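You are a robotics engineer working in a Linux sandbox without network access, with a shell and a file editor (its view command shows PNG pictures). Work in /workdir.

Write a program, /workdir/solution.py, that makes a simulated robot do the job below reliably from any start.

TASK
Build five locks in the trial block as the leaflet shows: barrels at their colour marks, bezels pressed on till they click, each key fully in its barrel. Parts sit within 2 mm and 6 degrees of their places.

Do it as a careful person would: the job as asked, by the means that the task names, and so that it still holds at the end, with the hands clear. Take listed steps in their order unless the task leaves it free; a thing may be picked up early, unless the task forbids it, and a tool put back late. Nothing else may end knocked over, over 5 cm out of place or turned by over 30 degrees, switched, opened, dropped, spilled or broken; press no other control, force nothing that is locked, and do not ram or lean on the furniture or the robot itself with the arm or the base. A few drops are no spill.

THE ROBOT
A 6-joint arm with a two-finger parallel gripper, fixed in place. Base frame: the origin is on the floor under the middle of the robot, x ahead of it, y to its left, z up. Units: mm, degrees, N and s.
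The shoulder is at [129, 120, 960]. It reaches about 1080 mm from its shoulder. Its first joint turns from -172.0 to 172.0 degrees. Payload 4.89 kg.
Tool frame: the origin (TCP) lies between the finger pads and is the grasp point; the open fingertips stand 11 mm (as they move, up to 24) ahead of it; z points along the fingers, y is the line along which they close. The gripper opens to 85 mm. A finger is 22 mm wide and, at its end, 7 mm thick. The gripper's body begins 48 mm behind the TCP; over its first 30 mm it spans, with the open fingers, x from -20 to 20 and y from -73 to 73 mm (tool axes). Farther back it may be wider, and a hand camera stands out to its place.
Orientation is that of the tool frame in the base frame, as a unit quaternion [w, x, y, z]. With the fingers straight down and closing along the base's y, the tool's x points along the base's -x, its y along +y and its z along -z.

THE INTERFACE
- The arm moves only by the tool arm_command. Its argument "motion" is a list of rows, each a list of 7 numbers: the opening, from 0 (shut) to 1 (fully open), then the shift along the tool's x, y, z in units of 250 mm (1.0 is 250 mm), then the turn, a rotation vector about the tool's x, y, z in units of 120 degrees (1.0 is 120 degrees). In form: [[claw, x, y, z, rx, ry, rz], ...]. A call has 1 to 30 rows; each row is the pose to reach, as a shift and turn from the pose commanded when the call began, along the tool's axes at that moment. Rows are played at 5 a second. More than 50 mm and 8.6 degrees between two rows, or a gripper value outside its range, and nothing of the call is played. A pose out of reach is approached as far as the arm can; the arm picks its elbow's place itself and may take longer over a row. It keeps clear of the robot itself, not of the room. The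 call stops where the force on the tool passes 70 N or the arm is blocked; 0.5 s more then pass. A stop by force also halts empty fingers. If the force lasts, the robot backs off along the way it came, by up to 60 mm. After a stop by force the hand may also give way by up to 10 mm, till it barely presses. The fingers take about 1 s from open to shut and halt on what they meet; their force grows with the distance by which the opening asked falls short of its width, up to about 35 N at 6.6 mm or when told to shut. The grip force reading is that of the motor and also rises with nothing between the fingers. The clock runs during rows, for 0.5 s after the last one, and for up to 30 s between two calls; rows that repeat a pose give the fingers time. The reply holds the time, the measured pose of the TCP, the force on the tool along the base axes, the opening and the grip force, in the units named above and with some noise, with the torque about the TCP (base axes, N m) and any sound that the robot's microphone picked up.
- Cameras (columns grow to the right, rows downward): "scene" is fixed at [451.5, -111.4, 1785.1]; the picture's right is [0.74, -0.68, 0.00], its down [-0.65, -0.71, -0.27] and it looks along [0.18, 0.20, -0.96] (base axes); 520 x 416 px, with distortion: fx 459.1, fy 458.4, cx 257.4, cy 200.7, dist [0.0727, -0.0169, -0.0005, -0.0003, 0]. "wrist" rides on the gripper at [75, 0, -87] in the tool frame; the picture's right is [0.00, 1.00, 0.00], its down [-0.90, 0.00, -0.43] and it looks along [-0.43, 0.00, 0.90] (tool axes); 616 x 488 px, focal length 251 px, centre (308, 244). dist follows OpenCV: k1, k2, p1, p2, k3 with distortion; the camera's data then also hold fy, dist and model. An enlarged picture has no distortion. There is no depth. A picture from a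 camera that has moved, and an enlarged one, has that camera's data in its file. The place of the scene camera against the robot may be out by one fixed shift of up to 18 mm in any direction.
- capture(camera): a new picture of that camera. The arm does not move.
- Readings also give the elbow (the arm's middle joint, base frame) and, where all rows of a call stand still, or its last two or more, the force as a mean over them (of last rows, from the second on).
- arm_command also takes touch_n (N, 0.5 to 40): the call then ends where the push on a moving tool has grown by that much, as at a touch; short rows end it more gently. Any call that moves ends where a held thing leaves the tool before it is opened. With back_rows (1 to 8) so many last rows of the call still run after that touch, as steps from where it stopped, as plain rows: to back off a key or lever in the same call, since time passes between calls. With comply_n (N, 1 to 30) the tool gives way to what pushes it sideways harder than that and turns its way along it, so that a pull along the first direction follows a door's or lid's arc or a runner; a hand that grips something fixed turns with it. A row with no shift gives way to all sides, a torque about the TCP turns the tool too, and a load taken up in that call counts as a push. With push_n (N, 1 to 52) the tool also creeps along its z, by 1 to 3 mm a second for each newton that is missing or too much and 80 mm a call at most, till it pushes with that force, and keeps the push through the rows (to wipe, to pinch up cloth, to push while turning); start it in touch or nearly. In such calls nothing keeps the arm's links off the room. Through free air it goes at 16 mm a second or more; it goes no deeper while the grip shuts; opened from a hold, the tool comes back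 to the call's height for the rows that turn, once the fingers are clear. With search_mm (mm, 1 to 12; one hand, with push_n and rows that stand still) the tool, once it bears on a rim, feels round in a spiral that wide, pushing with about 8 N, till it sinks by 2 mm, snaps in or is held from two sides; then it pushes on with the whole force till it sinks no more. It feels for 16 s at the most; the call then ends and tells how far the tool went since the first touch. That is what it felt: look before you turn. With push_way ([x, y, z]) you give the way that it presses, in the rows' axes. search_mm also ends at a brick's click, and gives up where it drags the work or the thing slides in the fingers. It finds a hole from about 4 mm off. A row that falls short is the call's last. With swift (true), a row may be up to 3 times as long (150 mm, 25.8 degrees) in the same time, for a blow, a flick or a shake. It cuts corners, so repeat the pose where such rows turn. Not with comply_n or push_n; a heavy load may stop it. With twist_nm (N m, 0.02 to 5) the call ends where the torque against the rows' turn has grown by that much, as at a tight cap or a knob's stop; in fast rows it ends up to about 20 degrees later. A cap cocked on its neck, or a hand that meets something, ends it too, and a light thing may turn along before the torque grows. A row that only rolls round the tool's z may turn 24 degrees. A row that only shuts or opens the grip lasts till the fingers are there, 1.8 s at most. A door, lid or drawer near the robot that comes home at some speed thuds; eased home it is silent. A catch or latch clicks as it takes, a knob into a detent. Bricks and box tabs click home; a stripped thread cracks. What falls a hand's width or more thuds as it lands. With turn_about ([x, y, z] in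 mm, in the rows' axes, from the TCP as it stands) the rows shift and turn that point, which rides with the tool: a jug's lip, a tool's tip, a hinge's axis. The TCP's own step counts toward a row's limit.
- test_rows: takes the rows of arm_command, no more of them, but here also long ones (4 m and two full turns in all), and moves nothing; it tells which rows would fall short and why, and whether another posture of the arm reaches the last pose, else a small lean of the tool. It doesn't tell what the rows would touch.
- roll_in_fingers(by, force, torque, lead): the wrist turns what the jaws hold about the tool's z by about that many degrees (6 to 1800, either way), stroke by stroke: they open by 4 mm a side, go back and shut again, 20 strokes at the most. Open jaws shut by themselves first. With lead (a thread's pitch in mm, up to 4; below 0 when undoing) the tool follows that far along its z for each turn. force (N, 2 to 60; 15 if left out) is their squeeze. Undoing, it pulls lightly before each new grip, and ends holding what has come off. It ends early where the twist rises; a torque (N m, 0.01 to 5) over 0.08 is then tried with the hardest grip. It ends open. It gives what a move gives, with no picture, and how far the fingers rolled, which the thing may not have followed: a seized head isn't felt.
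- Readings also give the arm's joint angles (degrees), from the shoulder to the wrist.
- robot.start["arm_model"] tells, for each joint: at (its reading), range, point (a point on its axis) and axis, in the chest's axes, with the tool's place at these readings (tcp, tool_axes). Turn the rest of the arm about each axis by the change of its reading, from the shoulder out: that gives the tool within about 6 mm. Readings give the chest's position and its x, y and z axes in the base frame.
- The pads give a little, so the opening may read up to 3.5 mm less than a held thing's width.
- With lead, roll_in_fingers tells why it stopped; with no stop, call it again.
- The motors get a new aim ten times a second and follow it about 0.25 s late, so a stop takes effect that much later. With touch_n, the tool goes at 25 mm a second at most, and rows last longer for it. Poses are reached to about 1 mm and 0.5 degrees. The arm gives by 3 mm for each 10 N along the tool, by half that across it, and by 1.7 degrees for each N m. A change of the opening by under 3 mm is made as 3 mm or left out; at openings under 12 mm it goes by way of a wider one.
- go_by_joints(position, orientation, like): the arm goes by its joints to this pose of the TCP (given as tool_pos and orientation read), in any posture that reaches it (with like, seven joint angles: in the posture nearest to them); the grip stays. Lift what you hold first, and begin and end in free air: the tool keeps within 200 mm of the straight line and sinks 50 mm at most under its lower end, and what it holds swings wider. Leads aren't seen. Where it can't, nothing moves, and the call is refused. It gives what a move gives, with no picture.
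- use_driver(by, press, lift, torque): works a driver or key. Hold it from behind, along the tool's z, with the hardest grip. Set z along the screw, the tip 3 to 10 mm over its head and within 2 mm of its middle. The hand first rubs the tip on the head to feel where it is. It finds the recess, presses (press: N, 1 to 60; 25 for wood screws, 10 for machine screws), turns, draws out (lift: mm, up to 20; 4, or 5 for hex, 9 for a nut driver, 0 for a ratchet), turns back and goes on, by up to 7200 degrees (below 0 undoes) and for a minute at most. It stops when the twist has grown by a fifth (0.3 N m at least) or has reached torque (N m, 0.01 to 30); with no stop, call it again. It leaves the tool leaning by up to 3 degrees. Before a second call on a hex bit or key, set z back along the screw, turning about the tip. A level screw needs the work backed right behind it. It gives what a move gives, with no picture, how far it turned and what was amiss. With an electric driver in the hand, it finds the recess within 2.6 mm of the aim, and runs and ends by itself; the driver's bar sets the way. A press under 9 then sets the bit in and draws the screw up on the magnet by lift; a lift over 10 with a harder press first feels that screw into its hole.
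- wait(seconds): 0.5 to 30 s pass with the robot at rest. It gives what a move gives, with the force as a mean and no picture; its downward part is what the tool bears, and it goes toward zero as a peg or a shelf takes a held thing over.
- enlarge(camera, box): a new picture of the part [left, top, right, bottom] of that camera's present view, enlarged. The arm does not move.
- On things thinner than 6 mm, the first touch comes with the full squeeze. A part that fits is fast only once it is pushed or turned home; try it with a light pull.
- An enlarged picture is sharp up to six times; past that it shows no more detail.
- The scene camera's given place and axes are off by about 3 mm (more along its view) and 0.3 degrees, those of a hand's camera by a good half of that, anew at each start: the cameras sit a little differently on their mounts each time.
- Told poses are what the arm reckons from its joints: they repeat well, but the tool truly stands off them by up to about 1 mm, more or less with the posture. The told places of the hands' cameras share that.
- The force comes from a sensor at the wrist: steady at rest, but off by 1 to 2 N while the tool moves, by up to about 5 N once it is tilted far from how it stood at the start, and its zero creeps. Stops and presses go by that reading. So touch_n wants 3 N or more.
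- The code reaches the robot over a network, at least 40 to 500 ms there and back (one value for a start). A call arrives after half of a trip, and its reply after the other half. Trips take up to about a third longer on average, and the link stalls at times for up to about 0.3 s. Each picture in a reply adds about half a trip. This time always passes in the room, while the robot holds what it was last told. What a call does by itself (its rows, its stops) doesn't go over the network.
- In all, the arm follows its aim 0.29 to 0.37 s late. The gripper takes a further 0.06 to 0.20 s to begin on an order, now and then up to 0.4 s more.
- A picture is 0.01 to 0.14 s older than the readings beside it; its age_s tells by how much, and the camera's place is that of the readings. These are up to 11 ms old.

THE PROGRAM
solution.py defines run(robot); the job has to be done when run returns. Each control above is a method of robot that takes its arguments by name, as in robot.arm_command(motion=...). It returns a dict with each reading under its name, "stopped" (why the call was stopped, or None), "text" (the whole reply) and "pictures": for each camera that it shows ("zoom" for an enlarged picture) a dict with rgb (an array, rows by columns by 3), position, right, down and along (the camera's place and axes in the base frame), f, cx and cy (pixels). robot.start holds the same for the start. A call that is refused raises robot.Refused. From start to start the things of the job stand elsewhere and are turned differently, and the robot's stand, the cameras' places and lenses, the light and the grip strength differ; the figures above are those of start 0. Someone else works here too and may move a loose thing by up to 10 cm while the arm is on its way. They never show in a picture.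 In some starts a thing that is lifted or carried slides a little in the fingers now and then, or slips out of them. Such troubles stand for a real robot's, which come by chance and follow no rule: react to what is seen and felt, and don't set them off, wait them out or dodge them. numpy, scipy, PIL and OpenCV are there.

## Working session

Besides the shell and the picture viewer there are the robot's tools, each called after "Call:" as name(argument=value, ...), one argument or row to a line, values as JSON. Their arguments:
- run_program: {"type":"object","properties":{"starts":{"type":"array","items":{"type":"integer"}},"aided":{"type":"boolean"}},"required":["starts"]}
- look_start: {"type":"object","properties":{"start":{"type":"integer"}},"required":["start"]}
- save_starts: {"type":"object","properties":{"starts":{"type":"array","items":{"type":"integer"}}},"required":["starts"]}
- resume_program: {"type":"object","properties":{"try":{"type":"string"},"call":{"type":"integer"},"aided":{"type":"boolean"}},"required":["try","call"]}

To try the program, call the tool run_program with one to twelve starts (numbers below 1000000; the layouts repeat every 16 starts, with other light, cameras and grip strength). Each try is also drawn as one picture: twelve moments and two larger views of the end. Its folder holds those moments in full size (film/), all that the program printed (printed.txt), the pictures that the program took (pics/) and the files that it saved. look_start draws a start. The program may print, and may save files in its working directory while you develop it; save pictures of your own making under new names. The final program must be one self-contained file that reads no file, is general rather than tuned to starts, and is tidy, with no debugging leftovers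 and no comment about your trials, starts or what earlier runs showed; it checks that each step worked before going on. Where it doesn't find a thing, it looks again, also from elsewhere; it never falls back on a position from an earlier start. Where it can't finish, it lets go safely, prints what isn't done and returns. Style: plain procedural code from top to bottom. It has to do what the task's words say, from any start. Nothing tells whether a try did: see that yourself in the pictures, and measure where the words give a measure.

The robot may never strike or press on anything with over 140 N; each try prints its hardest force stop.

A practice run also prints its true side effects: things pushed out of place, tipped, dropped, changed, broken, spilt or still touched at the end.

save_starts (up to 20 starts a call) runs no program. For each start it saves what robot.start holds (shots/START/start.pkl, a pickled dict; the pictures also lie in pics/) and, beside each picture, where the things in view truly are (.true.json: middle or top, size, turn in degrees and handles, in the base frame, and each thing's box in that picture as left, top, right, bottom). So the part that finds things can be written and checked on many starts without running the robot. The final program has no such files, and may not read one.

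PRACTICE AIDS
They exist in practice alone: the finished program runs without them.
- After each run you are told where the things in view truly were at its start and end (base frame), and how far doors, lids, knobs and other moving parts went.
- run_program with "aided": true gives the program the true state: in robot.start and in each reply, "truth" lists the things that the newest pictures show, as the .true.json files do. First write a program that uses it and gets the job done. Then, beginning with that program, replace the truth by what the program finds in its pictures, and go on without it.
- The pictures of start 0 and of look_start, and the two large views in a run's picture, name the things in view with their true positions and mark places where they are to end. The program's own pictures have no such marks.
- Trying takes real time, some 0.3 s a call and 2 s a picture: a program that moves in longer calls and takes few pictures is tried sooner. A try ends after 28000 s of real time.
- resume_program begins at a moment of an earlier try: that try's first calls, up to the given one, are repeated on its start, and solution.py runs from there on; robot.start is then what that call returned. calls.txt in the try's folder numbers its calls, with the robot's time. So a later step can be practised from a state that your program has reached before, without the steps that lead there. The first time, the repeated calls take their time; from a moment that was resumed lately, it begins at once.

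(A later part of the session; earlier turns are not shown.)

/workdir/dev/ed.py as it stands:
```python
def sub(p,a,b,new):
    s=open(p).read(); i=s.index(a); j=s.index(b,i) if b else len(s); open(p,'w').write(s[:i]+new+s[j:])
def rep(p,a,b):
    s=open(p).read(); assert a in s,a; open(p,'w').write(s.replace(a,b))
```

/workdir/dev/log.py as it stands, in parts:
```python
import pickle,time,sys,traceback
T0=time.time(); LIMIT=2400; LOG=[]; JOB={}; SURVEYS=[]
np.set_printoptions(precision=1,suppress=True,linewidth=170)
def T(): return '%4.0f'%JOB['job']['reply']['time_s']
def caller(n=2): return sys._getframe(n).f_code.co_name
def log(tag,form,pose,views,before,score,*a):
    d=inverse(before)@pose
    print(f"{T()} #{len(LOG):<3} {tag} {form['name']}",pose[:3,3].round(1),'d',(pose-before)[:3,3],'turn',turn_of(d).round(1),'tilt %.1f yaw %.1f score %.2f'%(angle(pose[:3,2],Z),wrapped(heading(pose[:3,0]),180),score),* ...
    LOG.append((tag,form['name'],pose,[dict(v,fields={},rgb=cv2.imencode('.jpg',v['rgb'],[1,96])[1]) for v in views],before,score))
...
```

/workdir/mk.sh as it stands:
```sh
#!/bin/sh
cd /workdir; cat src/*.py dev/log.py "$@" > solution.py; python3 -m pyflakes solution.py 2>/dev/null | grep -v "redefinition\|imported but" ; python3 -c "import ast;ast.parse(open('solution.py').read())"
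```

Call:
run_program(
  starts=[48,57],
)

```text
start 48: the program ran to its end; ended at 855 s after 537 calls; force stops 0; side effects: none; picture: runs/019_start48/film.png
truly, at the start (base frame, mm): lock housing middle [723.0, -56.0, 750.0], turned -171.0 degrees; red barrel middle [579.0, 40.0, 756.0], turned 59.0 degrees; lock housing middle [753.0, 166.0, 752.0], turned 24.0 degrees; yellow barrel middle [694.0, 264.0, 756.0], turned 95.0 degrees; lock housing middle [551.0, 124.0, 752.0], turned -27.0 degrees; green barrel middle [668.0, -79.0, 756.0], turned 12.0 degrees; lock housing middle [709.0, -85.0, 752.0], turned 75.0 degrees; blue barrel middle [654.0, 108.0, 764.0], turned -16.0 degrees; lock housing middle [599.0, 248.0, 752.0], turned 122.0 degrees; white barrel middle [583.0, 124.0, 747.0], turned 85.0 degrees; chrome bezel middle [605.0, -57.0, 745.0], turned -122.0 degrees; red trial key middle [731.0, -262.0, 776.0], turned -80.0 degrees; chrome bezel middle [660.0, -198.0, 753.0], turned -44.0 degrees; yellow trial key middle [749.0, -361.0, 776.0], turned -80.0 degrees; chrome bezel middle [591.0, -237.0, 745.0], turned 153.0 degrees; green trial key middle [723.0, -213.0, 776.0], turned -80.0 degrees
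truly, at the end (base frame, mm): red barrel middle [815.0, 52.0, 771.0], turned 90.0 degrees; yellow barrel middle [815.0, -4.0, 771.0], turned 90.0 degrees; green barrel middle [815.0, -60.0, 771.0], turned 90.0 degrees; lock housing middle [815.0, -172.0, 771.0], turned 90.0 degrees; blue barrel middle [815.0, -116.0, 771.0], turned -89.0 degrees; white barrel middle [815.0, -172.0, 771.0], turned -89.0 degrees; chrome bezel middle [815.0, -4.0, 784.0], turned -113.0 degrees; red trial key middle [815.0, 52.0, 786.0], turned -90.0 degrees; chrome bezel middle [815.0, -172.0, 784.0], turned -41.0 degrees; yellow trial key middle [815.0, -5.0, 786.0], turned -91.0 degrees; chrome bezel middle [815.0, -60.0, 784.0], turned 155.0 degrees; green trial key middle [815.0, -60.0, 786.0], turned -90.0 degrees; chrome bezel middle [815.0, -116.0, 784.0], turned -83.0 degrees; blue trial key middle [815.0, -116.0, 786.0], turned -90.0 degrees; chrome bezel middle [815.0, 52.0, 784.0], turned -81.0 degrees; white trial key middle [815.0, -173.0, 786.0], turned -90.0 degrees
 target [0.4 0.  0. ]
      down insert [ 0.1  0.3 11.2] [1.7, 0.0, -0.1] TOUCH
      push 15  [ 0.5 -0.3 -0.4] [-2.9, 1.9, 15.8] click 
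 759 #97  see_seat key [ 815.3 -115.5  813.6] d [ 0.5  0.3 -0.2] turn [ 0.2 -0.  -0. ] tilt 0.2 yaw 90.0 score 0.72 blue
 759 == key 2
 761 #98  inspect key [ 722.6 -213.4  804.3] d [ 0.5 -0.2 -0. ] turn [ 0.2 -0.   0.6] tilt 1.6 yaw -79.8 score 0.71 green
      plan 0.0s cost 0.4 spare 12 w 24 pick tilt 2 yaw 10 put tilt 0 yaw 0 [-0.   0.   5.8]
 762 #99  pick key [ 722.8 -213.4  804.3] d [ 0.1 -0.   0. ] turn [ 0.  -0.1 -0.2] tilt 1.7 yaw -79.9 score 0.69 green
 772 #100 held key [814.8 -59.4 863. ] d [0.  0.1 0. ] turn [0.1 0.1 0.1] tilt 0.2 yaw -89.8 score 0.64 open 24.5 
      target [-0.2 -0.1  0. ]
      down insert [ 0.1  0.1 10.7] [1.7, 1.1, -1.0] TOUCH
      push 15  [ 0.6 -0.3  0.1] [-2.8, 1.2, 14.5] click 
 787 #101 see_seat key [815.1 -59.7 813.4] d [ 0.4  0.1 -0.5] turn [ 0.3 -0.1 -0.1] tilt 0.3 yaw 89.9 score 0.74 green
 787 == key 3
 790 #102 inspect key [ 748.4 -361.2  804.3] d [ 0.1 -0.3 -0. ] turn [0.2 0.  0.7] tilt 2.3 yaw -79.8 score 0.55 yellow
      plan 0.0s cost 0.5 spare 12 w 24 pick tilt 2 yaw 10 put tilt 0 yaw 0 [-0.   0.   5.8]
 791 #103 pick key [ 748.6 -361.3  804.3] d [ 0.2 -0.   0. ] turn [ 0.1  0.  -0.2] tilt 2.2 yaw -80.0 score 0.63 yellow
 803 #104 held key [814.9  -2.8 863.1] d [0.1 0.1 0.2] turn [-0.1  0.6  0.2] tilt 0.6 yaw -89.7 score 0.72 open 24.5 
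      target [ 0.2 -0.1  0. ]
      down insert [ 0.3 -0.2 10.7] [1.3, 0.2, -0.1] TOUCH
      push 15  [ 0.7 -0.2  0.4] [-2.7, 0.7, 14.6] click 
 818 #105 see_seat key [815.2  -4.  813.2] d [ 0.5 -0.2 -0.7] turn [ 0.3  0.2 -0.8] tilt 0.4 yaw 89.2 score 0.72 yellow
 818 == key 4
 822 #106 inspect key [ 731.2 -262.6  804.3] d [ 0.1 -0.4 -0. ] turn [0.3 0.  0.6] tilt 2.0 yaw -79.9 score 0.67 red
      plan 0.0s cost 0.5 spare 12 w 24 pick tilt 2 yaw 10 put tilt 0 yaw 0 [-0.   0.   5.8]
 824 #107 pick key [ 731.2 -262.9  804.3] d [ 0.  -0.3 -0. ] turn [ 0.1  0.  -0.5] tilt 2.0 yaw -80.3 score 0.64 red
 836 #108 held key [814.3  53.  862.3] d [0.1 0.  0.3] turn [-0.4 -0.1  0. ] tilt 0.7 yaw -89.8 score 0.75 open 24.5 
      target [ 0.3 -0.   0. ]
      down insert [-0.   0.  10.5] [1.8, 0.5, -0.1] TOUCH
      push 15  [ 0.2 -0.4  0.4] [-2.4, 0.6, 15.7] click 
 851 #109 see_seat key [815.2  52.1 813.4] d [ 0.5 -0.1 -0.4] turn [ 0.3  0.1 -0.6] tilt 0.3 yaw 89.4 score 0.62 red
All five locks are built.
block [814.7 -59.8 739.7] 0.0
real 967 s

start 57: the program ran to its end; ended at 755 s after 485 calls; force stops 0; side effects: none; picture: runs/019_start57/film.png
truly, at the start (base frame, mm): lock housing middle [909.0, 139.0, 752.0], turned 59.0 degrees; red barrel middle [765.0, -9.0, 764.0], turned 11.0 degrees; lock housing middle [772.0, 114.0, 760.0], turned -38.0 degrees; yellow barrel middle [660.0, 149.0, 756.0], turned 159.0 degrees; lock housing middle [799.0, -94.0, 752.0], turned 30.0 degrees; green barrel middle [678.0, -84.0, 747.0], turned -38.0 degrees; lock housing middle [974.0, 226.0, 752.0], turned -112.0 degrees; blue barrel middle [675.0, 20.0, 756.0], turned -47.0 degrees; lock housing middle [850.0, -21.0, 752.0], turned -169.0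 degrees; white barrel middle [675.0, 66.0, 756.0], turned -13.0 degrees; chrome bezel middle [719.0, -129.0, 749.0], turned -102.0 degrees; red trial key middle [824.0, -251.0, 776.0], turned -88.0 degrees; chrome bezel middle [786.0, -223.0, 753.0], turned -65.0 degrees; yellow trial key middle [827.0, -351.0, 776.0], turned -88.0 degrees; chrome bezel middle [680.0, -291.0, 745.0], turned -156.0 degrees; green trial key middle [822.0, -202.0, 776.0], turned -88.0 degrees
truly, at the end (base frame, mm): red barrel middle [915.0, 2.0, 771.0], turned 90.0 degrees; yellow barrel middle [915.0, -54.0, 771.0], turned 89.0 degrees; lock housing middle [915.0, -222.0, 771.0], turned 90.0 degrees; green barrel middle [915.0, -110.0, 771.0], turned -90.0 degrees; blue barrel middle [915.0, -166.0, 771.0], turned -90.0 degrees; white barrel middle [915.0, -222.0, 771.0], turned -91.0 degrees; chrome bezel middle [915.0, 2.0, 784.0], turned -73.0 degrees; red trial key middle [915.0, 2.0, 786.0], turned -90.0 degrees; chrome bezel middle [915.0, -222.0, 784.0], turned -68.0 degrees; yellow trial key middle [915.0, -54.0, 786.0], turned -90.0 degrees; chrome bezel middle [915.0, -110.0, 784.0], turned -157.0 degrees; green trial key middle [915.0, -111.0, 786.0], turned -90.0 degrees; chrome bezel middle [915.0, -166.0, 784.0], turned -122.0 degrees; blue trial key middle [915.0, -167.0, 786.0], turned -90.0 degrees; chrome bezel middle [915.0, -55.0, 784.0], turned -67.0 degrees; white trial key middle [915.0, -223.0, 786.0], turned -91.0 degrees
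et [ 0.2 -0.   0. ]
      down insert [ 0.2 -0.1 10.6] [0.9, -0.7, -0.7] TOUCH
      push 15  [ 0.5 -0.4 -0. ] [-1.9, 0.7, 15.0] click 
 661 #80  see_seat key [ 914.7 -165.7  813.9] d [ 0.1 -0.5 -0.2] turn [-0.1 -0.  -0.1] tilt 0.1 yaw 90.0 score 0.74 blue
 661 == key 2
 663 #81  inspect key [ 822.  -201.6  804.6] d [ 0.2 -0.3  0. ] turn [0.2 0.  0. ] tilt 2.2 yaw -88.1 score 0.73 green
      plan 0.0s cost 0.5 spare 12 w 24 pick tilt 2 yaw 2 put tilt 0 yaw 0 [-0.   0.   5.8]
 664 #82  pick key [ 822.1 -201.7  804.6] d [ 0.1 -0.2  0. ] turn [ 0.1  0.1 -0.1] tilt 2.1 yaw -88.2 score 0.70 green
 673 #83  held key [ 914.5 -108.9  863.1] d [-0.   0.1 -0.1] turn [ 0.2  0.2 -0. ] tilt 0.1 yaw -90.0 score 0.63 open 24.5 
      target [ 0.3 -0.1  0. ]
      down insert [-0.1 -0.  10.6] [0.1, -0.1, 0.3] TOUCH
      push 15  [ 0.5 -0.4  0.2] [-3.1, 0.7, 16.0] click 
 689 #84  see_seat key [ 915.4 -109.5  812.5] d [ 0.9 -0.3 -1.6] turn [0.  0.1 0.2] tilt 0.1 yaw -89.8 score 0.77 green
 689 == key 3
 692 #85  inspect key [ 827.1 -351.7  804.6] d [ 0.6 -0.2  0. ] turn [0.2 0.  0.1] tilt 2.0 yaw -88.2 score 0.76 yellow
      plan 0.0s cost 0.4 spare 12 w 24 pick tilt 2 yaw 2 put tilt 0 yaw 0 [-0.   0.   5.8]
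 693 #86  pick key [ 827.2 -351.6  804.6] d [0.1 0.1 0.1] turn [ 0.1 -0.  -0.3] tilt 2.0 yaw -88.5 score 0.72 yellow
 705 #87  held key [915.2 -53.  863.7] d [ 0.1 -0.   0.3] turn [-0.  -0.1  0.1] tilt 0.5 yaw -89.9 score 0.75 open 24.5 
      target [0.1 0.  0. ]
      down insert [ 0.2 -0.2 10.7] [0.2, 0.2, 0.2] TOUCH
      push 15  [ 0.4 -0.2  0.4] [-2.7, 0.5, 15.4] click 
 720 #88  see_seat key [915.1 -53.5 813.5] d [ 0.6 -0.2 -0.6] turn [-0.1  0.2  0.1] tilt 0.2 yaw -89.8 score 0.76 yellow
 720 == key 4
 723 #89  inspect key [ 823.8 -251.7  804.6] d [ 0.3 -0.2  0. ] turn [ 0.2  0.  -0.1] tilt 2.1 yaw -88.1 score 0.60 red
      plan 0.0s cost 0.5 spare 12 w 24 pick tilt 2 yaw 2 put tilt 0 yaw 0 [-0.   0.   5.8]
 724 #90  pick key [ 823.9 -251.7  804.6] d [0.  0.1 0. ] turn [ 0.1 -0.   0. ] tilt 2.1 yaw -88.1 score 0.66 red
 735 #91  held key [914.3   2.9 863.6] d [ 0.1 -0.   0.1] turn [-0.1 -0.4 -0.1] tilt 0.5 yaw -89.7 score 0.74 open 24.5 
      target [0. 0. 0.]
      down insert [-0.7  0.1 10.3] [0.4, -0.3, -0.2] TOUCH
      push 15  [ 0.4 -0.3  0.3] [0.2, 0.4, 14.3] click 
 751 #92  see_seat key [914.4   2.8 813.6] d [-0.1  0.  -0.5] turn [ 0.1  0.1 -0.1] tilt 0.1 yaw 90.0 score 0.70 red
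All five locks are built.
block [ 914.5 -109.3  740. ] 0.0
real 838 s
```

```bash
cd /workdir && python3 - <<'E'
exec(open('dev/ed.py').read())
rep('dev/log.py',"def T():","""import builtins
TRACE=open('trace.txt','w')
def print(*a,**k):
    builtins.print(*a,**k,file=TRACE,flush=True)
    if str(a[0]).startswith(('Trying','Stopped','Not done','All five','real')): builtins.print(*a,**k)
def T():""")
E
grep -v peak runs/019_start48/printed.txt | grep -n "==\|Trying\|SURVEY\|STOP\|SLID\|STRAI" | cut -c1-150 | head -50; grep -v peak runs/019_start48/printed.txt | sed -n '/== housing 4/,/== barrel 1/p' | cut -c1-190
```

```text
1:  72 SURVEY 21 views 24s gone new bezg0.56[605. -56. 745.] bezg0.69[ 563. -309.  744.] bezg0.69[ 591. -236.  745.] barr0.91[578.  40. 756.] bezg0.72
2:  72 == housing 0
11: 122 == housing 1
20: 153 == housing 2
28: 181 == housing 3
36: 209 == housing 4
47: 239 #21  held housing [635.3 355.  782.2] d [-0.   2.3 -2.8] turn [-1.4  0.6  0. ] tilt 89.6 yaw 0.3 score 0.65 open 17.6 SLID
51: 249 == housing 4
61: 282 == housing 4
69: 306 == barrel 0
85: 338 == barrel 0
96:      STRAIGHTEN
99: 389 == barrel 1
107: 416 == barrel 2
115: 443 == barrel 3
123: 471 == barrel 4
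131: 496 == bezel 0
144: 544 == bezel 1
155: 582 == bezel 2
159: 598 #76  held bezel [815.4 -58.9 814.8] d [ 1.6 -0.3 -0.9] turn [ 0.2 -1.   0. ] tilt 1.4 yaw 0.0 score 0.53 open 26.5 SLID
167: 624 == bezel 3
178: 662 == bezel 4
189: 703 == key 0
198: 732 == key 1
207: 759 == key 2
216: 787 == key 3
225: 818 == key 4
 209 == housing 4
 213 #16  inspect housing [724.9 -67.4 750. ] d [ 0.3 -0.3 -1.6] turn [  0.1   0.3 122.2] tilt 85.3 yaw 4.2 score 0.43 grey
 213 #17  inspect housing [725.  -67.3 749.5] d [ 0.1  0.1 -0.5] turn [-0.6 -0.2 60.4] tilt 85.8 yaw 9.6 score 0.44 grey
 213 #18  explain housing [724.9 -67.4 749.8] d [0. 0. 0.] turn [0. 0. 0.] tilt 85.2 yaw 40.4 score 0.43 grey
 213 #19  explain bezel [725.9 -55.1 748.4] d [0. 0. 0.] turn [0. 0. 0.] tilt 0.1 yaw -6.7 score 0.15 grey
      plan 1.1s NONE
      plan 1.1s NONE
      plan 1.1s NONE
      plan 0.1s cost 5.4 spare 12 w 19 pick tilt 1 yaw -82 put tilt 3 yaw 90 [-16.9   0.   18.6]
      plan 0.5s cost 18.2 spare 12 w 23 pick tilt 48 yaw 90 put tilt 40 yaw 0 [-5.8  0.  17.5]
 227 #20  pick housing [724.9 -67.4 749.5] d [-0.1 -0.  -0. ] turn [ 0. -0. 15.] tilt 85.8 yaw 11.2 score 0.38 grey
 239 #21  held housing [635.3 355.  782.2] d [-0.   2.3 -2.8] turn [-1.4  0.6  0. ] tilt 89.6 yaw 0.3 score 0.65 open 17.6 SLID
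 241 #22  held housing [634.2 352.  785.7] d [-0.  -0.   0.1] turn [ 0. -0. -0.] tilt 87.7 yaw 0.6 score 0.65 open 17.6 
      target [0. 0. 0.]
      down set_down [ 0.1 -0.1 -4.3] [0.1, -0.1, 1.3] 
 249 == housing 4
 254 #23  inspect housing [635.1 352.6 751.1] d [ 0.5  0.4 -0. ] turn [ -3.   -9.7 149.8] tilt 80.6 yaw 0.1 score 0.33 grey
 254 #24  inspect housing [635.1 352.6 751.1] d [0. 0. 0.] turn [-0.2 -0.   0.1] tilt 80.4 yaw 0.1 score 0.33 grey
 254 #25  explain housing [635.3 350.4 749.9] d [0. 0. 0.] turn [0. 0. 0.] tilt 85.9 yaw -71.3 score 0.48 grey
 254 #26  explain barrel [630.2 350.7 746.7] d [0. 0. 0.] turn [0. 0. 0.] tilt 86.8 yaw 10.5 score 0.19 white
      plan 0.3s cost 17.6 spare 12 w 23 pick tilt 46 yaw 90 put tilt 40 yaw 0 [-5.8 -0.  17.5]
 263 #27  pick housing [635.  350.4 749.9] d [-0.3  0.   0. ] turn [ -0.1   0.  112.5] tilt 85.8 yaw 1.6 score 0.42 grey
 274 #28  held housing [733.9 340.4 798.3] d [ 0.   0.1 -0. ] turn [ 0.3 -0.4 -0. ] tilt 0.6 yaw 1.4 score 0.49 open 20.9 
      target [0. 0. 0.]
      down set_down [-0.1  0.6  0.6] [-2.2, 2.1, 0.4] TOUCH
 282 == housing 4
 284 #29  inspect housing [734.1 341.2 763.7] d [-0.4  1.  -0. ] turn [  0.1   0.2 110.4] tilt 0.2 yaw -68.2 score 0.82 grey
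      plan 0.1s cost 0.1 spare 12 w 23 pick tilt 0 yaw -1 put tilt 0 yaw -22 [-0.  -0.  17.2]
 285 #30  pick housing [734.2 341.1 763.8] d [ 0.1 -0.1  0.1] turn [0.1 0.  0.1] tilt 0.3 yaw -68.1 score 0.74 grey
 295 #31  held housing [815.2  51.4 817.7] d [ 0.1 -0.   0.4] turn [ 0.4 -0.4  0. ] tilt 0.6 yaw 89.9 score 0.71 open 20.9 
      target [-0.  -0.3  0. ]
      down insert [0.2 0.2 0.1] [0.8, 0.3, 0.5] TOUCH
 306 #32  see_seat housing [814.9  52.6 782.9] d [0.3 0.4 0.1] turn [ 0.9 -0.1  0.3] tilt 0.9 yaw -89.7 score 0.81 grey
 306 == barrel 0
 311 #33  inspect barrel [566.8 126.  746.6] d [ 0.4 -0.4 -0.9] turn [ 0.2  1.4 74.8] tilt 87.6 yaw 84.9 score 0.24 None
 311 #34  inspect barrel [566.8 126.  746.5] d [ 0.  -0.  -0.1] turn [ 0.1  0.  -0.2] tilt 87.6 yaw 85.0 score 0.24 None
 311 #35  explain barrel [567.7 126.  746.1] d [0. 0. 0.] turn [0. 0. 0.] tilt 97.8 yaw -88.9 score 0.31 white
 311 #36  explain bezel [581.7 130.7 753.3] d [0. 0. 0.] turn [0. 0. 0.] tilt 87.1 yaw 68.7 score 0.35 grey
 311 #37  inspect barrel [566.8 126.  746.3] d [-0.9  0.1  0.2] turn [-9.  -4.1 22.5] tilt 88.0 yaw 85.1 score 0.25 None
      plan 0.3s NONE
      plan 0.4s NONE
      plan 0.4s NONE
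      plan 0.4s NONE
      plan 0.1s cost 4.6 spare 12 w 12 pick tilt 2 yaw -4 put tilt 2 yaw -90 [18.  -0.  20.2]
      plan 0.4s cost 21.1 spare 12 w 14 pick tilt 48 yaw 90 put tilt 40 yaw 14 [-10.   -0.   18.9]
 319 #38  pick barrel [566.9 126.  746.4] d [ 0.1 -0.   0.1] turn [-0.1 -0.1 -0. ] tilt 87.9 yaw 84.9 score 0.48 white
 329 #39  held barrel [634.7 357.  796.5] d [ 0.  -0.4  0.8] turn [0.8 0.  0. ] tilt 88.8 yaw -0.3 score 0.62 open 12.1 
      target [0. 0. 0.]
      down set_down [ 0.5 -0.5  0.4] [0.4, -0.2, -0.1] TOUCH
 338 == barrel 0
 344 #40  inspect barrel [635.3 357.5 746.9] d [ 0.7  0.9 -0.1] turn [-1.   0.1 -0. ] tilt 87.0 yaw -0.4 score 0.59 white
 344 #41  inspect barrel [635.3 357.5 746.9] d [-0. -0. -0.] turn [0. 0. 0.] tilt 87.1 yaw -0.4 score 0.59 white
 344 #42  explain barrel [635.3 357.5 746.9] d [0. 0. 0.] turn [0. 0. 0.] tilt 87.0 yaw 83.6 score 0.60 white
 347 #43  inspect barrel [635.3 357.5 747.1] d [-0.  -0.   0.2] turn [ 0.3 -0.  75.6] tilt 87.1 yaw -0.6 score 0.59 white
      plan 0.5s cost 20.9 spare 12 w 14 pick tilt 47 yaw 90 put tilt 40 yaw 15 [-10.    0.   18.9]
 351 #44  pick barrel [635.2 357.6 747.1] d [-0.1  0.1 -0. ] turn [-0.1  0.1  7.5] tilt 87.1 yaw -0.1 score 0.50 white
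 364 #45  held barrel [ 815.4 -171.9  835.9] d [-0.1  0.3  0.1] turn [ 0.2 -0.4 -0. ] tilt 0.2 yaw -90.0 score 0.58 open 14.4 
      target [-0.1  0.   0. ]
      down insert [ 0.5  0.5 12.1] [-2.4, 2.5, -0.1] 
 374 #46  see_seat barrel [ 814.7 -171.5  786. ] d [-0.   0.2 -0.7] turn [0.1 0.2 9.7] tilt 0.2 yaw -80.2 score 0.73 white
      STRAIGHTEN
      down close_on [0.  0.  1.8] [0.5, 0.2, 0.3] TOUCH
 389 #47  see_seat barrel [ 814.7 -171.5  787. ] d [-0.   0.3  0.3] turn [ 0.2 -0.   0.9] tilt 0.2 yaw -89.1 score 0.69 white
 389 == barrel 1
```

```bash
cd /workdir && grep -v peak runs/019_start57/printed.txt | sed -n '/== barrel 2/,/== barrel 3/p' | cut -c1-190;  grep -v peak runs/019_start57/printed.txt | grep "Trying\|SURVEY\|STOP\|SLID\|STRAI" | cut -c1-150
```

```text
 278 == barrel 2
 283 #28  inspect barrel [668.  -96.9 746.8] d [ 0.   0.2 -1.2] turn [  0.3   0.5 136.6] tilt 88.4 yaw -36.2 score 0.55 green
 283 #29  inspect barrel [668.1 -96.9 746.5] d [ 0.1 -0.  -0.3] turn [-0.1 -0.2  1.2] tilt 88.7 yaw -35.7 score 0.55 green
 283 #30  explain barrel [668.  -96.9 746.7] d [0. 0. 0.] turn [0. 0. 0.] tilt 88.4 yaw -36.2 score 0.55 green
 287 #31  inspect barrel [668.  -96.9 747.1] d [-0.1  0.   0.6] turn [0.2 0.6 0.4] tilt 88.0 yaw -36.8 score 0.61 green
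      plan 0.9s NONE
      plan 0.3s cost 18.9 spare 12 w 14 pick tilt 43 yaw 56 put tilt 45 yaw -30 [10.1 -0.  19.1]
 292 #32  pick barrel [668.  -96.8 747.4] d [-0.   0.   0.2] turn [-0.1  0.2 -0. ] tilt 87.9 yaw -37.2 score 0.65 green
 303 #33  held barrel [714.2 271.2 822.3] d [ 0.4 -0.3  0.3] turn [0.8 0.3 0. ] tilt 0.9 yaw 3.1 score 0.89 open 14.4 
      target [0. 0. 0.]
      down set_down [-0.  -0.3  0.5] [-0.1, 1.5, -0.6] TOUCH
 312 == barrel 2
 315 #34  inspect barrel [714.2 270.7 773. ] d [-0.2  0.1  0. ] turn [-0.   0.1  0.6] tilt 0.1 yaw 3.8 score 0.95 green
      plan 0.2s cost 1.0 spare 12 w 14 pick tilt 0 yaw -52 put tilt 0 yaw 34 [-0.  -0.  18.4]
 318 #35  pick barrel [714.2 270.7 773.1] d [ 0. -0.  0.] turn [-0.  -0.1 -0.1] tilt 0.1 yaw 3.7 score 0.92 green
 329 #36  held barrel [ 913.8 -108.7  835.7] d [-0. -0. -0.] turn [ 0.3 -0.1 -0. ] tilt 0.4 yaw 89.7 score 0.81 open 14.4 
      target [0.2 0.1 0. ]
      down insert [ 0.1 -0.   3.4] [0.1, -0.4, -0.1] 
 341 #37  see_seat barrel [ 914.7 -109.4  786.7] d [ 0.2 -0.1 -0.3] turn [ 0.   0.  -0.6] tilt 0.0 yaw 89.5 score 0.91 green
 341 == barrel 3
  67 SURVEY 21 views 19s gone new barr0.88[765.  -8. 765.] bezg0.72[ 739. -332.  753.] barb0.88[674.  20. 757.] bezg0.73[ 680. -290.  745.] houg0.69[9
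```

```bash
cd /workdir && sed -i 's/LIMIT=2400/LIMIT=5000/' dev/log.py && ./mk.sh && cat > dev/sum.sh <<'E'
#!/bin/sh
# short digest of runs
for d in "$@"; do echo "## $d"; grep -v peak $d/trace.txt | grep "Trying\|SURVEY\|STOP\|SLID\|STRAI\|INJECT\|Stopped\|Not done" | sed 's/new bar.*lacking/new .. lacking/; s/new bez.*lacking/new .. lacking/; s/new hou.*lacking/new .. lacking/' | cut -c1-170; done
E
chmod +x dev/sum.sh
```

```text
(no output)
```

Call:
run_program(
  starts=[51,58,61,62,56,63],
)

```text
start 51: the program ran to its end; ended at 1088 s after 567 calls; force stops 0; side effects: none; picture: runs/020_start51/film.png
truly, at the start (base frame, mm): lock housing middle [768.0, 44.0, 752.0], turned -122.0 degrees; red barrel middle [579.0, -44.0, 747.0], turned 98.0 degrees; lock housing middle [608.0, -163.0, 752.0], turned 112.0 degrees; yellow barrel middle [584.0, 141.0, 756.0], turned 80.0 degrees; lock housing middle [752.0, -152.0, 752.0], turned -71.0 degrees; green barrel middle [580.0, -115.0, 756.0], turned -114.0 degrees; lock housing middle [659.0, 83.0, 760.0], turned 140.0 degrees; blue barrel middle [585.0, 31.0, 756.0], turned -17.0 degrees; lock housing middle [677.0, -161.0, 752.0], turned 39.0 degrees; white barrel middle [579.0, 91.0, 756.0], turned -48.0 degrees; chrome bezel middle [635.0, -225.0, 753.0], turned -90.0 degrees; red trial key middle [705.0, -326.0, 776.0], turned -90.0 degrees; chrome bezel middle [582.0, -246.0, 745.0], turned -78.0 degrees; yellow trial key middle [705.0, -426.0, 776.0], turned -90.0 degrees; chrome bezel middle [602.0, -344.0, 750.0], turned -163.0 degrees; green trial key middle [705.0, -276.0, 776.0], turned -90.0 degrees
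truly, at the end (base frame, mm): red barrel middle [815.0, -48.0, 771.0], turned 92.0 degrees; yellow barrel middle [815.0, -104.0, 771.0], turned 90.0 degrees; lock housing middle [815.0, -272.0, 771.0], turned -90.0 degrees; green barrel middle [815.0, -160.0, 771.0], turned -91.0 degrees; blue barrel middle [815.0, -216.0, 771.0], turned -91.0 degrees; white barrel middle [815.0, -272.0, 771.0], turned -90.0 degrees; chrome bezel middle [815.0, -272.0, 784.0], turned -84.0 degrees; red trial key middle [815.0, -48.0, 786.0], turned -90.0 degrees; chrome bezel middle [815.0, -216.0, 784.0], turned -80.0 degrees; yellow trial key middle [815.0, -104.0, 786.0], turned -91.0 degrees; chrome bezel middle [815.0, -104.0, 784.0], turned -164.0 degrees; green trial key middle [815.0, -161.0, 786.0], turned -90.0 degrees; chrome bezel middle [815.0, -160.0, 784.0], turned 131.0 degrees; blue trial key middle [815.0, -216.0, 786.0], turned -91.0 degrees; chrome bezel middle [815.0, -48.0, 784.0], turned 120.0 degrees; white trial key middle [815.0, -272.0, 786.0], turned -91.0 degrees
Trying again: the fingers did not close on the part
Trying again: a barrel is no longer where it was
Trying again: the arm did not get where it was sent
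Trying again: the arm did not get where it was sent
All five locks are built.
real 1223 s

start 58: the program ran to its end; ended at 779 s after 485 calls; force stops 0; side effects: none; picture: runs/020_start58/film.png
truly, at the start (base frame, mm): lock housing middle [772.0, 303.0, 750.0], turned 168.0 degrees; red barrel middle [677.0, 63.0, 756.0], turned -126.0 degrees; lock housing middle [778.0, 148.0, 760.0], turned -121.0 degrees; yellow barrel middle [680.0, 295.0, 756.0], turned 153.0 degrees; lock housing middle [953.0, 217.0, 752.0], turned -125.0 degrees; green barrel middle [774.0, 48.0, 764.0], turned -137.0 degrees; lock housing middle [792.0, -7.0, 752.0], turned 173.0 degrees; blue barrel middle [674.0, 229.0, 756.0], turned 71.0 degrees; lock housing middle [736.0, 355.0, 752.0], turned 115.0 degrees; white barrel middle [716.0, 194.0, 764.0], turned 98.0 degrees; chrome bezel middle [703.0, -79.0, 750.0], turned -118.0 degrees; red trial key middle [805.0, -176.0, 776.0], turned -90.0 degrees; chrome bezel middle [673.0, -127.0, 745.0], turned -5.0 degrees; yellow trial key middle [805.0, -276.0, 776.0], turned -90.0 degrees; chrome bezel middle [673.0, -172.0, 745.0], turned 6.0 degrees; green trial key middle [805.0, -126.0, 776.0], turned -90.0 degrees
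truly, at the end (base frame, mm): red barrel middle [915.0, 102.0, 771.0], turned -90.0 degrees; green barrel middle [915.0, -10.0, 771.0], turned -91.0 degrees; lock housing middle [915.0, -123.0, 771.0], turned 90.0 degrees; blue barrel middle [915.0, -66.0, 771.0], turned 90.0 degrees; white barrel middle [915.0, -122.0, 771.0], turned 90.0 degrees; chrome bezel middle [915.0, 46.0, 784.0], turned -117.0 degrees; red trial key middle [915.0, 101.0, 786.0], turned -90.0 degrees; chrome bezel middle [915.0, -123.0, 784.0], turned 2.0 degrees; yellow trial key middle [915.0, 45.0, 786.0], turned -90.0 degrees; chrome bezel middle [915.0, -66.0, 784.0], turned 5.0 degrees; green trial key middle [915.0, -10.0, 786.0], turned -90.0 degrees; chrome bezel middle [915.0, 102.0, 784.0], turned -94.0 degrees; blue trial key middle [915.0, -66.0, 786.0], turned -90.0 degrees; chrome bezel middle [915.0, -10.0, 784.0], turned -114.0 degrees; white trial key middle [915.0, -123.0, 786.0], turned -90.0 degrees; leaflet middle [1118.0, -53.0, 873.0], turned -78.0 degrees
All five locks are built.
real 915 s

start 61: the program ran to its end; ended at 797 s after 491 calls; force stops 0; side effects: none; picture: runs/020_start61/film.png
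truly, at the start (base frame, mm): lock housing middle [917.0, 76.0, 752.0], turned 135.0 degrees; red barrel middle [666.0, -1.0, 756.0], turned -139.0 degrees; lock housing middle [674.0, 76.0, 752.0], turned -158.0 degrees; yellow barrel middle [753.0, 213.0, 756.0], turned -162.0 degrees; lock housing middle [824.0, -111.0, 750.0], turned -176.0 degrees; green barrel middle [780.0, -56.0, 764.0], turned -59.0 degrees; lock housing middle [855.0, 293.0, 752.0], turned -52.0 degrees; blue barrel middle [778.0, 59.0, 764.0], turned -80.0 degrees; lock housing middle [679.0, -84.0, 752.0], turned -108.0 degrees; white barrel middle [677.0, 134.0, 756.0], turned -49.0 degrees; chrome bezel middle [743.0, -129.0, 745.0], turned 35.0 degrees; red trial key middle [805.0, -276.0, 776.0], turned -90.0 degrees; chrome bezel middle [664.0, -258.0, 745.0], turned -54.0 degrees; yellow trial key middle [805.0, -376.0, 776.0], turned -90.0 degrees; chrome bezel middle [735.0, -275.0, 753.0], turned -90.0 degrees; green trial key middle [805.0, -226.0, 776.0], turned -90.0 degrees
truly, at the end (base frame, mm): red barrel middle [915.0, 2.0, 771.0], turned -89.0 degrees; yellow barrel middle [915.0, -54.0, 771.0], turned -90.0 degrees; green barrel middle [915.0, -110.0, 771.0], turned -91.0 degrees; blue barrel middle [915.0, -166.0, 771.0], turned -90.0 degrees; lock housing middle [915.0, -222.0, 771.0], turned -90.0 degrees; white barrel middle [915.0, -222.0, 771.0], turned -90.0 degrees; chrome bezel middle [915.0, -166.0, 784.0], turned -34.0 degrees; red trial key middle [915.0, 1.0, 786.0], turned -89.0 degrees; chrome bezel middle [915.0, -110.0, 784.0], turned -48.0 degrees; yellow trial key middle [915.0, -55.0, 786.0], turned -91.0 degrees; chrome bezel middle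 [915.0, -222.0, 784.0], turned -97.0 degrees; green trial key middle [915.0, -111.0, 786.0], turned -90.0 degrees; chrome bezel middle [915.0, -54.0, 784.0], turned 67.0 degrees; blue trial key middle [915.0, -166.0, 786.0], turned -90.0 degrees; chrome bezel middle [915.0, 2.0, 784.0], turned -1.0 degrees; white trial key middle [915.0, -223.0, 786.0], turned -90.0 degrees
All five locks are built.
real 948 s

start 62: the program ran to its end; ended at 741 s after 474 calls; force stops 0; side effects: none; picture: runs/020_start62/film.png
truly, at the start (base frame, mm): lock housing middle [787.0, 198.0, 752.0], turned -79.0 degrees; red barrel middle [780.0, -147.0, 756.0], turned 167.0 degrees; lock housing middle [803.0, -200.0, 752.0], turned -42.0 degrees; yellow barrel middle [675.0, 92.0, 756.0], turned -120.0 degrees; lock housing middle [666.0, -16.0, 752.0], turned 65.0 degrees; green barrel middle [724.0, -124.0, 756.0], turned 47.0 degrees; lock housing middle [758.0, -205.0, 752.0], turned -180.0 degrees; blue barrel middle [758.0, 19.0, 764.0], turned 52.0 degrees; lock housing middle [888.0, 45.0, 752.0], turned 62.0 degrees; white barrel middle [675.0, 28.0, 756.0], turned 171.0 degrees; chrome bezel middle [708.0, -175.0, 745.0], turned -80.0 degrees; red trial key middle [828.0, -378.0, 776.0], turned -80.0 degrees; chrome bezel middle [752.0, -316.0, 753.0], turned -9.0 degrees; yellow trial key middle [845.0, -477.0, 776.0], turned -80.0 degrees; chrome bezel middle [759.0, -389.0, 753.0], turned -80.0 degrees; green trial key middle [820.0, -329.0, 776.0], turned -80.0 degrees
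truly, at the end (base frame, mm): red barrel middle [915.0, -48.0, 771.0], turned 89.0 degrees; lock housing middle [915.0, -272.0, 771.0], turned -90.0 degrees; yellow barrel middle [915.0, -104.0, 771.0], turned -90.0 degrees; green barrel middle [915.0, -160.0, 771.0], turned -90.0 degrees; blue barrel middle [915.0, -216.0, 771.0], turned 90.0 degrees; white barrel middle [915.0, -272.0, 771.0], turned 90.0 degrees; chrome bezel middle [915.0, -216.0, 784.0], turned -69.0 degrees; red trial key middle [915.0, -48.0, 786.0], turned -90.0 degrees; chrome bezel middle [915.0, -272.0, 784.0], turned -9.0 degrees; yellow trial key middle [915.0, -104.0, 786.0], turned -90.0 degrees; chrome bezel middle [915.0, -160.0, 784.0], turned -79.0 degrees; green trial key middle [915.0, -160.0, 786.0], turned -90.0 degrees; chrome bezel middle [915.0, -104.0, 784.0], turned -94.0 degrees; blue trial key middle [915.0, -216.0, 786.0], turned -90.0 degrees; chrome bezel middle [915.0, -48.0, 784.0], turned 23.0 degrees; white trial key middle [915.0, -272.0, 786.0], turned -90.0 degrees
All five locks are built.
real 898 s

start 56: the program ran to its end; ended at 690 s after 475 calls; force stops 0; side effects: none; picture: runs/020_start56/film.png
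truly, at the start (base frame, mm): lock housing middle [960.0, 231.0, 752.0], turned -74.0 degrees; red barrel middle [763.0, -26.0, 756.0], turned -108.0 degrees; lock housing middle [743.0, 301.0, 752.0], turned -37.0 degrees; yellow barrel middle [670.0, 252.0, 756.0], turned 102.0 degrees; lock housing middle [766.0, 249.0, 760.0], turned -161.0 degrees; green barrel middle [681.0, 39.0, 756.0], turned -118.0 degrees; lock housing middle [813.0, -40.0, 752.0], turned 105.0 degrees; blue barrel middle [720.0, 117.0, 764.0], turned -89.0 degrees; lock housing middle [903.0, 168.0, 752.0], turned 117.0 degrees; white barrel middle [677.0, 117.0, 756.0], turned 14.0 degrees; chrome bezel middle [723.0, -95.0, 751.0], turned -149.0 degrees; red trial key middle [805.0, -226.0, 776.0], turned -90.0 degrees; chrome bezel middle [664.0, -52.0, 745.0], turned -3.0 degrees; yellow trial key middle [805.0, -326.0, 776.0], turned -90.0 degrees; chrome bezel middle [690.0, -209.0, 745.0], turned 154.0 degrees; green trial key middle [805.0, -176.0, 776.0], turned -90.0 degrees
truly, at the end (base frame, mm): red barrel middle [915.0, 52.0, 771.0], turned -90.0 degrees; yellow barrel middle [915.0, -4.0, 771.0], turned 91.0 degrees; green barrel middle [915.0, -60.0, 771.0], turned -90.0 degrees; lock housing middle [915.0, -172.0, 771.0], turned 90.0 degrees; blue barrel middle [915.0, -116.0, 771.0], turned -90.0 degrees; white barrel middle [915.0, -172.0, 771.0], turned 90.0 degrees; chrome bezel middle [915.0, 52.0, 784.0], turned 124.0 degrees; red trial key middle [915.0, 51.0, 786.0], turned -91.0 degrees; chrome bezel middle [915.0, -60.0, 784.0], turned -4.0 degrees; yellow trial key middle [915.0, -4.0, 786.0], turned -90.0 degrees; chrome bezel middle [915.0, -117.0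, 784.0], turned 157.0 degrees; green trial key middle [915.0, -61.0, 786.0], turned -90.0 degrees; chrome bezel middle [915.0, -172.0, 784.0], turned -91.0 degrees; blue trial key middle [915.0, -116.0, 786.0], turned -90.0 degrees; chrome bezel middle [915.0, -4.0, 784.0], turned -162.0 degrees; white trial key middle [915.0, -173.0, 786.0], turned -90.0 degrees
All five locks are built.
real 849 s

start 63: the program ran to its end; ended at 812 s after 498 calls; force stops 0; side effects: none; picture: runs/020_start63/film.png
truly, at the start (base frame, mm): lock housing middle [695.0, 94.0, 750.0], turned 84.0 degrees; red barrel middle [755.0, -76.0, 764.0], turned -122.0 degrees; lock housing middle [932.0, 97.0, 752.0], turned -11.0 degrees; yellow barrel middle [674.0, 187.0, 756.0], turned -113.0 degrees; lock housing middle [720.0, -154.0, 752.0], turned -18.0 degrees; green barrel middle [780.0, -150.0, 756.0], turned 108.0 degrees; lock housing middle [989.0, 108.0, 752.0], turned 23.0 degrees; blue barrel middle [669.0, -24.0, 756.0], turned 135.0 degrees; lock housing middle [688.0, -91.0, 752.0], turned 15.0 degrees; white barrel middle [657.0, 43.0, 756.0], turned 61.0 degrees; chrome bezel middle [751.0, -216.0, 753.0], turned -88.0 degrees; red trial key middle [825.0, -314.0, 776.0], turned -88.0 degrees; chrome bezel middle [683.0, -289.0, 745.0], turned -32.0 degrees; yellow trial key middle [828.0, -414.0, 776.0], turned -88.0 degrees; chrome bezel middle [735.0, -320.0, 753.0], turned 85.0 degrees; green trial key middle [823.0, -264.0, 776.0], turned -88.0 degrees
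truly, at the end (base frame, mm): red barrel middle [915.0, -48.0, 771.0], turned -89.0 degrees; yellow barrel middle [915.0, -104.0, 771.0], turned -90.0 degrees; lock housing middle [915.0, -272.0, 771.0], turned -91.0 degrees; green barrel middle [915.0, -160.0, 771.0], turned 90.0 degrees; blue barrel middle [915.0, -216.0, 771.0], turned 90.0 degrees; white barrel middle [915.0, -272.0, 771.0], turned 89.0 degrees; chrome bezel middle [915.0, -272.0, 784.0], turned -93.0 degrees; red trial key middle [915.0, -49.0, 786.0], turned -90.0 degrees; chrome bezel middle [915.0, -160.0, 784.0], turned -32.0 degrees; yellow trial key middle [915.0, -104.0, 786.0], turned -90.0 degrees; chrome bezel middle [915.0, -217.0, 784.0], turned 89.0 degrees; green trial key middle [915.0, -160.0, 786.0], turned -90.0 degrees; chrome bezel middle [915.0, -104.0, 784.0], turned -23.0 degrees; blue trial key middle [915.0, -217.0, 786.0], turned -90.0 degrees; chrome bezel middle [915.0, -48.0, 784.0], turned -97.0 degrees; white trial key middle [915.0, -273.0, 786.0], turned -90.0 degrees
All five locks are built.
real 969 s
```

```bash
cd /workdir; cp -r src src_v2; dev/sum.sh runs/020_*; grep -v peak runs/020_start51/trace.txt | sed -n '/== barrel 4/,/== bezel 0/p' | cut -c1-200
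```

```text
## runs/020_start51
  94 SURVEY 21 views 37s gone new .. lacking []
Trying again: the fingers did not close on the part
 447 SURVEY 6 views 1s gone new lacking []
Trying again: a barrel is no longer where it was
 472 SURVEY 6 views 5s gone new .. lacking []
 500 #53  held barrel [694.6 256.3 792.9] d [ 0.1 -1.2 -2.5] turn [ -1.3  -1.1 -70.1] tilt 86.7 yaw -5.2 score 0.67 open 12.0 SLID
Trying again: the arm did not get where it was sent
 524   STOP stopped in row 4: the arm was blocked (hand on something outside); the commanded pose is now the measured one [] [631.5, 72.1, 869.7] 12.0 [0.6, 3.4, -0.4]
 526   STOP None ['heard: thud'] [631.8, 72.0, 870.2] 19.6 [0.5, 3.8, -0.2]
Trying again: the arm did not get where it was sent
 546 SURVEY 6 views 6s gone new .. lacking []
 566 SURVEY 6 views 0s gone new lacking []
      STRAIGHTEN
## runs/020_start56
  67 SURVEY 21 views 27s gone new .. lacking []
## runs/020_start58
  73 SURVEY 20 views 27s gone new .. lacking []
 232 #21  held housing [713.2 388.9 800.5] d [-1.1  0.   1. ] turn [-0.1 -1.2 -0. ] tilt 0.8 yaw -22.7 score 0.60 open 20.9 SLID
## runs/020_start61
  70 SURVEY 18 views 30s gone new .. lacking []
## runs/020_start62
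  65 SURVEY 18 views 32s gone new .. lacking []
 290 #32  held barrel [ 915.1 -162.8  834.1] d [ 1.  -2.8 -2. ] turn [ -3.1   3.8 -12.4] tilt 4.8 yaw 77.4 score 0.71 open 14.9 SLID
      STRAIGHTEN
## runs/020_start63
  74 SURVEY 20 views 38s gone new .. lacking []
 252 #24  held housing [756.8 220.3 797.6] d [ 1.1 -0.7 -1.2] turn [-2.7 -1.1  0.2] tilt 2.6 yaw 37.8 score 0.87 open 20.8 SLID
 306 #32  held barrel [ 915.5 -272.2  834.2] d [ 0.8  0.2 -1.2] turn [-0.2 -1.4  0. ] tilt 1.3 yaw 89.9 score 0.68 open 14.4 SLID
 410 == barrel 4
 414 #36  inspect barrel [562.6 -46.2 745.8] d [ 0.1 -1.7  0.1] turn [ 0.9  1.1 -0.3] tilt 88.0 yaw -83.5 score 0.43 red
 414 #37  inspect barrel [562.6 -46.3 745.8] d [ 0.  -0.1 -0. ] turn [  0.2   0.2 105.3] tilt 88.2 yaw -78.2 score 0.46 red
 414 #38  explain barrel [562.7 -46.3 745.3] d [0. 0. 0.] turn [0. 0. 0.] tilt 89.7 yaw 15.4 score 0.45 red
 414 #39  explain bezel [580.6 -43.  752.9] d [0. 0. 0.] turn [0. 0. 0.] tilt 88.5 yaw -78.3 score 0.47 grey
 414 #40  inspect barrel [562.6 -46.3 745.8] d [-0.  0. -0.] turn [ 0.  -0.   0.2] tilt 88.2 yaw -78.2 score 0.44 red
      plan 0.2s NONE
      plan 0.3s NONE
      plan 0.3s NONE
      plan 0.3s NONE
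      plan 0.1s cost 4.5 spare 12 w 12 pick tilt 2 yaw 9 put tilt 2 yaw -90 [18.  -0.  20.2]
      plan 0.5s cost 21.7 spare 12 w 14 pick tilt 48 yaw 90 put tilt 40 yaw -60 [-10.    0.   18.9]
 421 #41  pick barrel [562.6 -46.2 745.8] d [0.  0.1 0. ] turn [  0.   -0.1 135. ] tilt 88.3 yaw -80.8 score 0.38 red
Trying again: the fingers did not close on the part
 447 SURVEY 6 views 1s gone new lacking []
 447 == barrel 4
 450 #42  inspect barrel [563.2 -46.7 745.7] d [ 0.5 -0.4 -0.1] turn [ 2.   0.6 45.2] tilt 87.9 yaw -86.9 score 0.27 red
 450 #43  inspect barrel [563.2 -46.9 745.6] d [ 0.  -0.2 -0. ] turn [ 0.5 -0.2  7.5] tilt 87.9 yaw -83.8 score 0.26 red
 450 #44  explain barrel [570.  -46.3 772.1] d [0. 0. 0.] turn [0. 0. 0.] tilt 0.0 yaw 19.3 score 0.38 red
 450 #45  explain bezel [577.7 -40.1 752.9] d [0. 0. 0.] turn [0. 0. 0.] tilt 90.9 yaw 84.4 score 0.44 grey
      plan 0.1s cost 0.9 spare 12 w 14 pick tilt 0 yaw -37 put tilt 0 yaw 34 [-0.  -0.  18.4]
 457 #46  pick barrel [570.1 -46.4 772.1] d [ 0.1 -0.1 -0. ] turn [ 0.  -0.  31.3] tilt 0.1 yaw 50.5 score 0.15 white
Trying again: a barrel is no longer where it was
 472 SURVEY 6 views 5s gone new barr0.38/87[580. -46. 744.] lacking []
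 472 == barrel 4
 480 #47  inspect barrel [563.5 -50.  744.7] d [ 0.  -1.2  0.1] turn [0.3 1.1 0.4] tilt 88.4 yaw -83.2 score 0.54 red
 480 #48  inspect barrel [563.5 -50.1 744.7] d [ 0. -0.  0.] turn [ 0.   0.1 82.4] tilt 88.5 yaw -79.9 score 0.54 red
 480 #49  explain barrel [563.6 -50.  745.6] d [0. 0. 0.] turn [0. 0. 0.] tilt 89.7 yaw -59.4 score 0.54 red
 480 #50  explain bezel [576.9 -40.9 752.9] d [0. 0. 0.] turn [0. 0. 0.] tilt 89.3 yaw -78.7 score 0.46 grey
 480 #51  inspect barrel [563.5 -50.  745.6] d [-0.1  0.  -0. ] turn [ -1.   -0.9 104.7] tilt 88.5 yaw -80.3 score 0.58 red
      plan 0.3s NONE
      plan 0.4s NONE
      plan 0.4s NONE
      plan 0.3s NONE
      plan 0.0s cost 4.5 spare 12 w 12 pick tilt 1 yaw 9 put tilt 2 yaw -90 [18.  -0.  20.2]
      plan 0.4s cost 21.1 spare 12 w 14 pick tilt 48 yaw 90 put tilt 40 yaw -14 [-10.    0.   18.9]
 487 #52  pick barrel [563.5 -50.1 745.6] d [ 0.1 -0.1  0. ] turn [ 0.2  0.  90. ] tilt 88.6 yaw -86.1 score 0.46 red
 500 #53  held barrel [694.6 256.3 792.9] d [ 0.1 -1.2 -2.5] turn [ -1.3  -1.1 -70.1] tilt 86.7 yaw -5.2 score 0.67 open 12.0 SLID
Trying again: the arm did not get where it was sent
 524   STOP stopped in row 4: the arm was blocked (hand on something outside); the commanded pose is now the measured one [] [631.5, 72.1, 869.7] 12.0 [0.6, 3.4, -0.4]
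      down empty_hand [ 2.1  0.2 77.9] [0.6, 3.4, -0.4] TOUCH
 526   STOP None ['heard: thud'] [631.8, 72.0, 870.2] 19.6 [0.5, 3.8, -0.2]
Trying again: the arm did not get where it was sent
 546 SURVEY 6 views 6s gone new barr0.43/87[566.  81. 746.] lacking []
 566 SURVEY 6 views 0s gone new lacking []
 566 == barrel 4
 570 #54  inspect barrel [562.2  64.  746.4] d [-0.4 -0.9 -0.4] turn [-0.9  0.4 22.4] tilt 86.6 yaw -12.1 score 0.55 red
 570 #55  inspect barrel [562.3  63.9 746.4] d [ 0.  -0.1 -0. ] turn [-0.6  0.1  0.1] tilt 86.0 yaw -12.0 score 0.54 red
 570 #56  explain barrel [562.2  63.9 746.7] d [0. 0. 0.] turn [0. 0. 0.] tilt 85.9 yaw -13.1 score 0.55 red
 574 #57  inspect barrel [562.3  64.  747.5] d [0.1 0.1 0.9] turn [ 1.   0.3 30.3] tilt 86.9 yaw -10.9 score 0.61 red
      plan 0.4s cost 20.2 spare 12 w 14 pick tilt 47 yaw -102 put tilt 40 yaw -16 [-6.5 -0.  18.9]
 579 #58  pick barrel [562.4  63.9 747.5] d [ 0.  -0.1 -0. ] turn [  0.1  -0.1 172.5] tilt 86.9 yaw -11.2 score 0.53 red
      down close_on [-0.1 -0.2  1.8] [-0.8, -0.5, 0.8] TOUCH
 594 #59  held barrel [815.2 -48.6 835.4] d [ 0.3  0.2 -0.6] turn [ 0.9 -0.7 -0. ] tilt 0.9 yaw 89.7 score 0.71 open 14.3 
      target [-0.2 -0.2  0. ]
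      down insert [ 0.3  0.2 24.7] [-0.2, 0.5, -1.0] TOUCH
      push 7  [0.2 0.2 6.4] [2.1, 0.8, 6.1]  
 611 #60  see_seat barrel [815.6 -47.8 786. ] d [ 0.5  0.1 -0.1] turn [ 0.1  0.  -7.2] tilt 0.1 yaw 82.7 score 0.93 red
      STRAIGHTEN
      down close_on [-0.2  0.2  2.2] [-0.3, -0.1, 0.9] TOUCH
 631 #61  see_seat barrel [815.2 -47.7 786.5] d [0.1 0.3 0.4] turn [ 0.1  0.1 -0.3] tilt 0.1 yaw 89.6 score 0.92 red
 631 == bezel 0
```

```bash
cd /workdir && ls runs/020_start51 runs/020_start51/film | head -40; awk '{print}' runs/020_start51/calls.txt | sed -n '1,3p'; grep -n " 49[0-9]\.\| 50[0-9]\.\| 51[0-9]\.\| 52[0-9]\.\| 53[0-9]\." runs/020_start51/calls.txt | cut -c1-260 | head -40
```

```text
runs/020_start51:
calls.txt
film
film.png
log.pkl
pics
printed.txt
solution.py
surveys.pkl
trace.txt

runs/020_start51/film:
00_0s.png
01_37s.png
02_72s.png
03_137s.png
04_197s.png
05_275s.png
06_350s.png
07_487s.png
08_670s.png
09_826s.png
10_967s.png
11_1088s.png
1 3.0 s arm_command
2 3.5 s capture
3 7.6 s arm_command
257:257 490.4 s arm_command
258:258 492.9 s arm_command
259:259 495.0 s arm_command
260:260 499.6 s arm_command
261:261 500.1 s enlarge
262:262 503.7 s arm_command
263:263 507.5 s arm_command
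264:264 509.4 s arm_command
265:265 513.5 s arm_command
266:266 514.8 s arm_command
267:267 521.9 s arm_command
268:268 523.8 s arm_command
269:269 525.5 s arm_command
270:270 527.1 s arm_command
271:271 533.2 s arm_command
272:272 533.6 s enlarge
273:273 535.6 s arm_command
274:274 536.0 s enlarge
275:275 538.0 s arm_command
276:276 538.4 s enlarge
```

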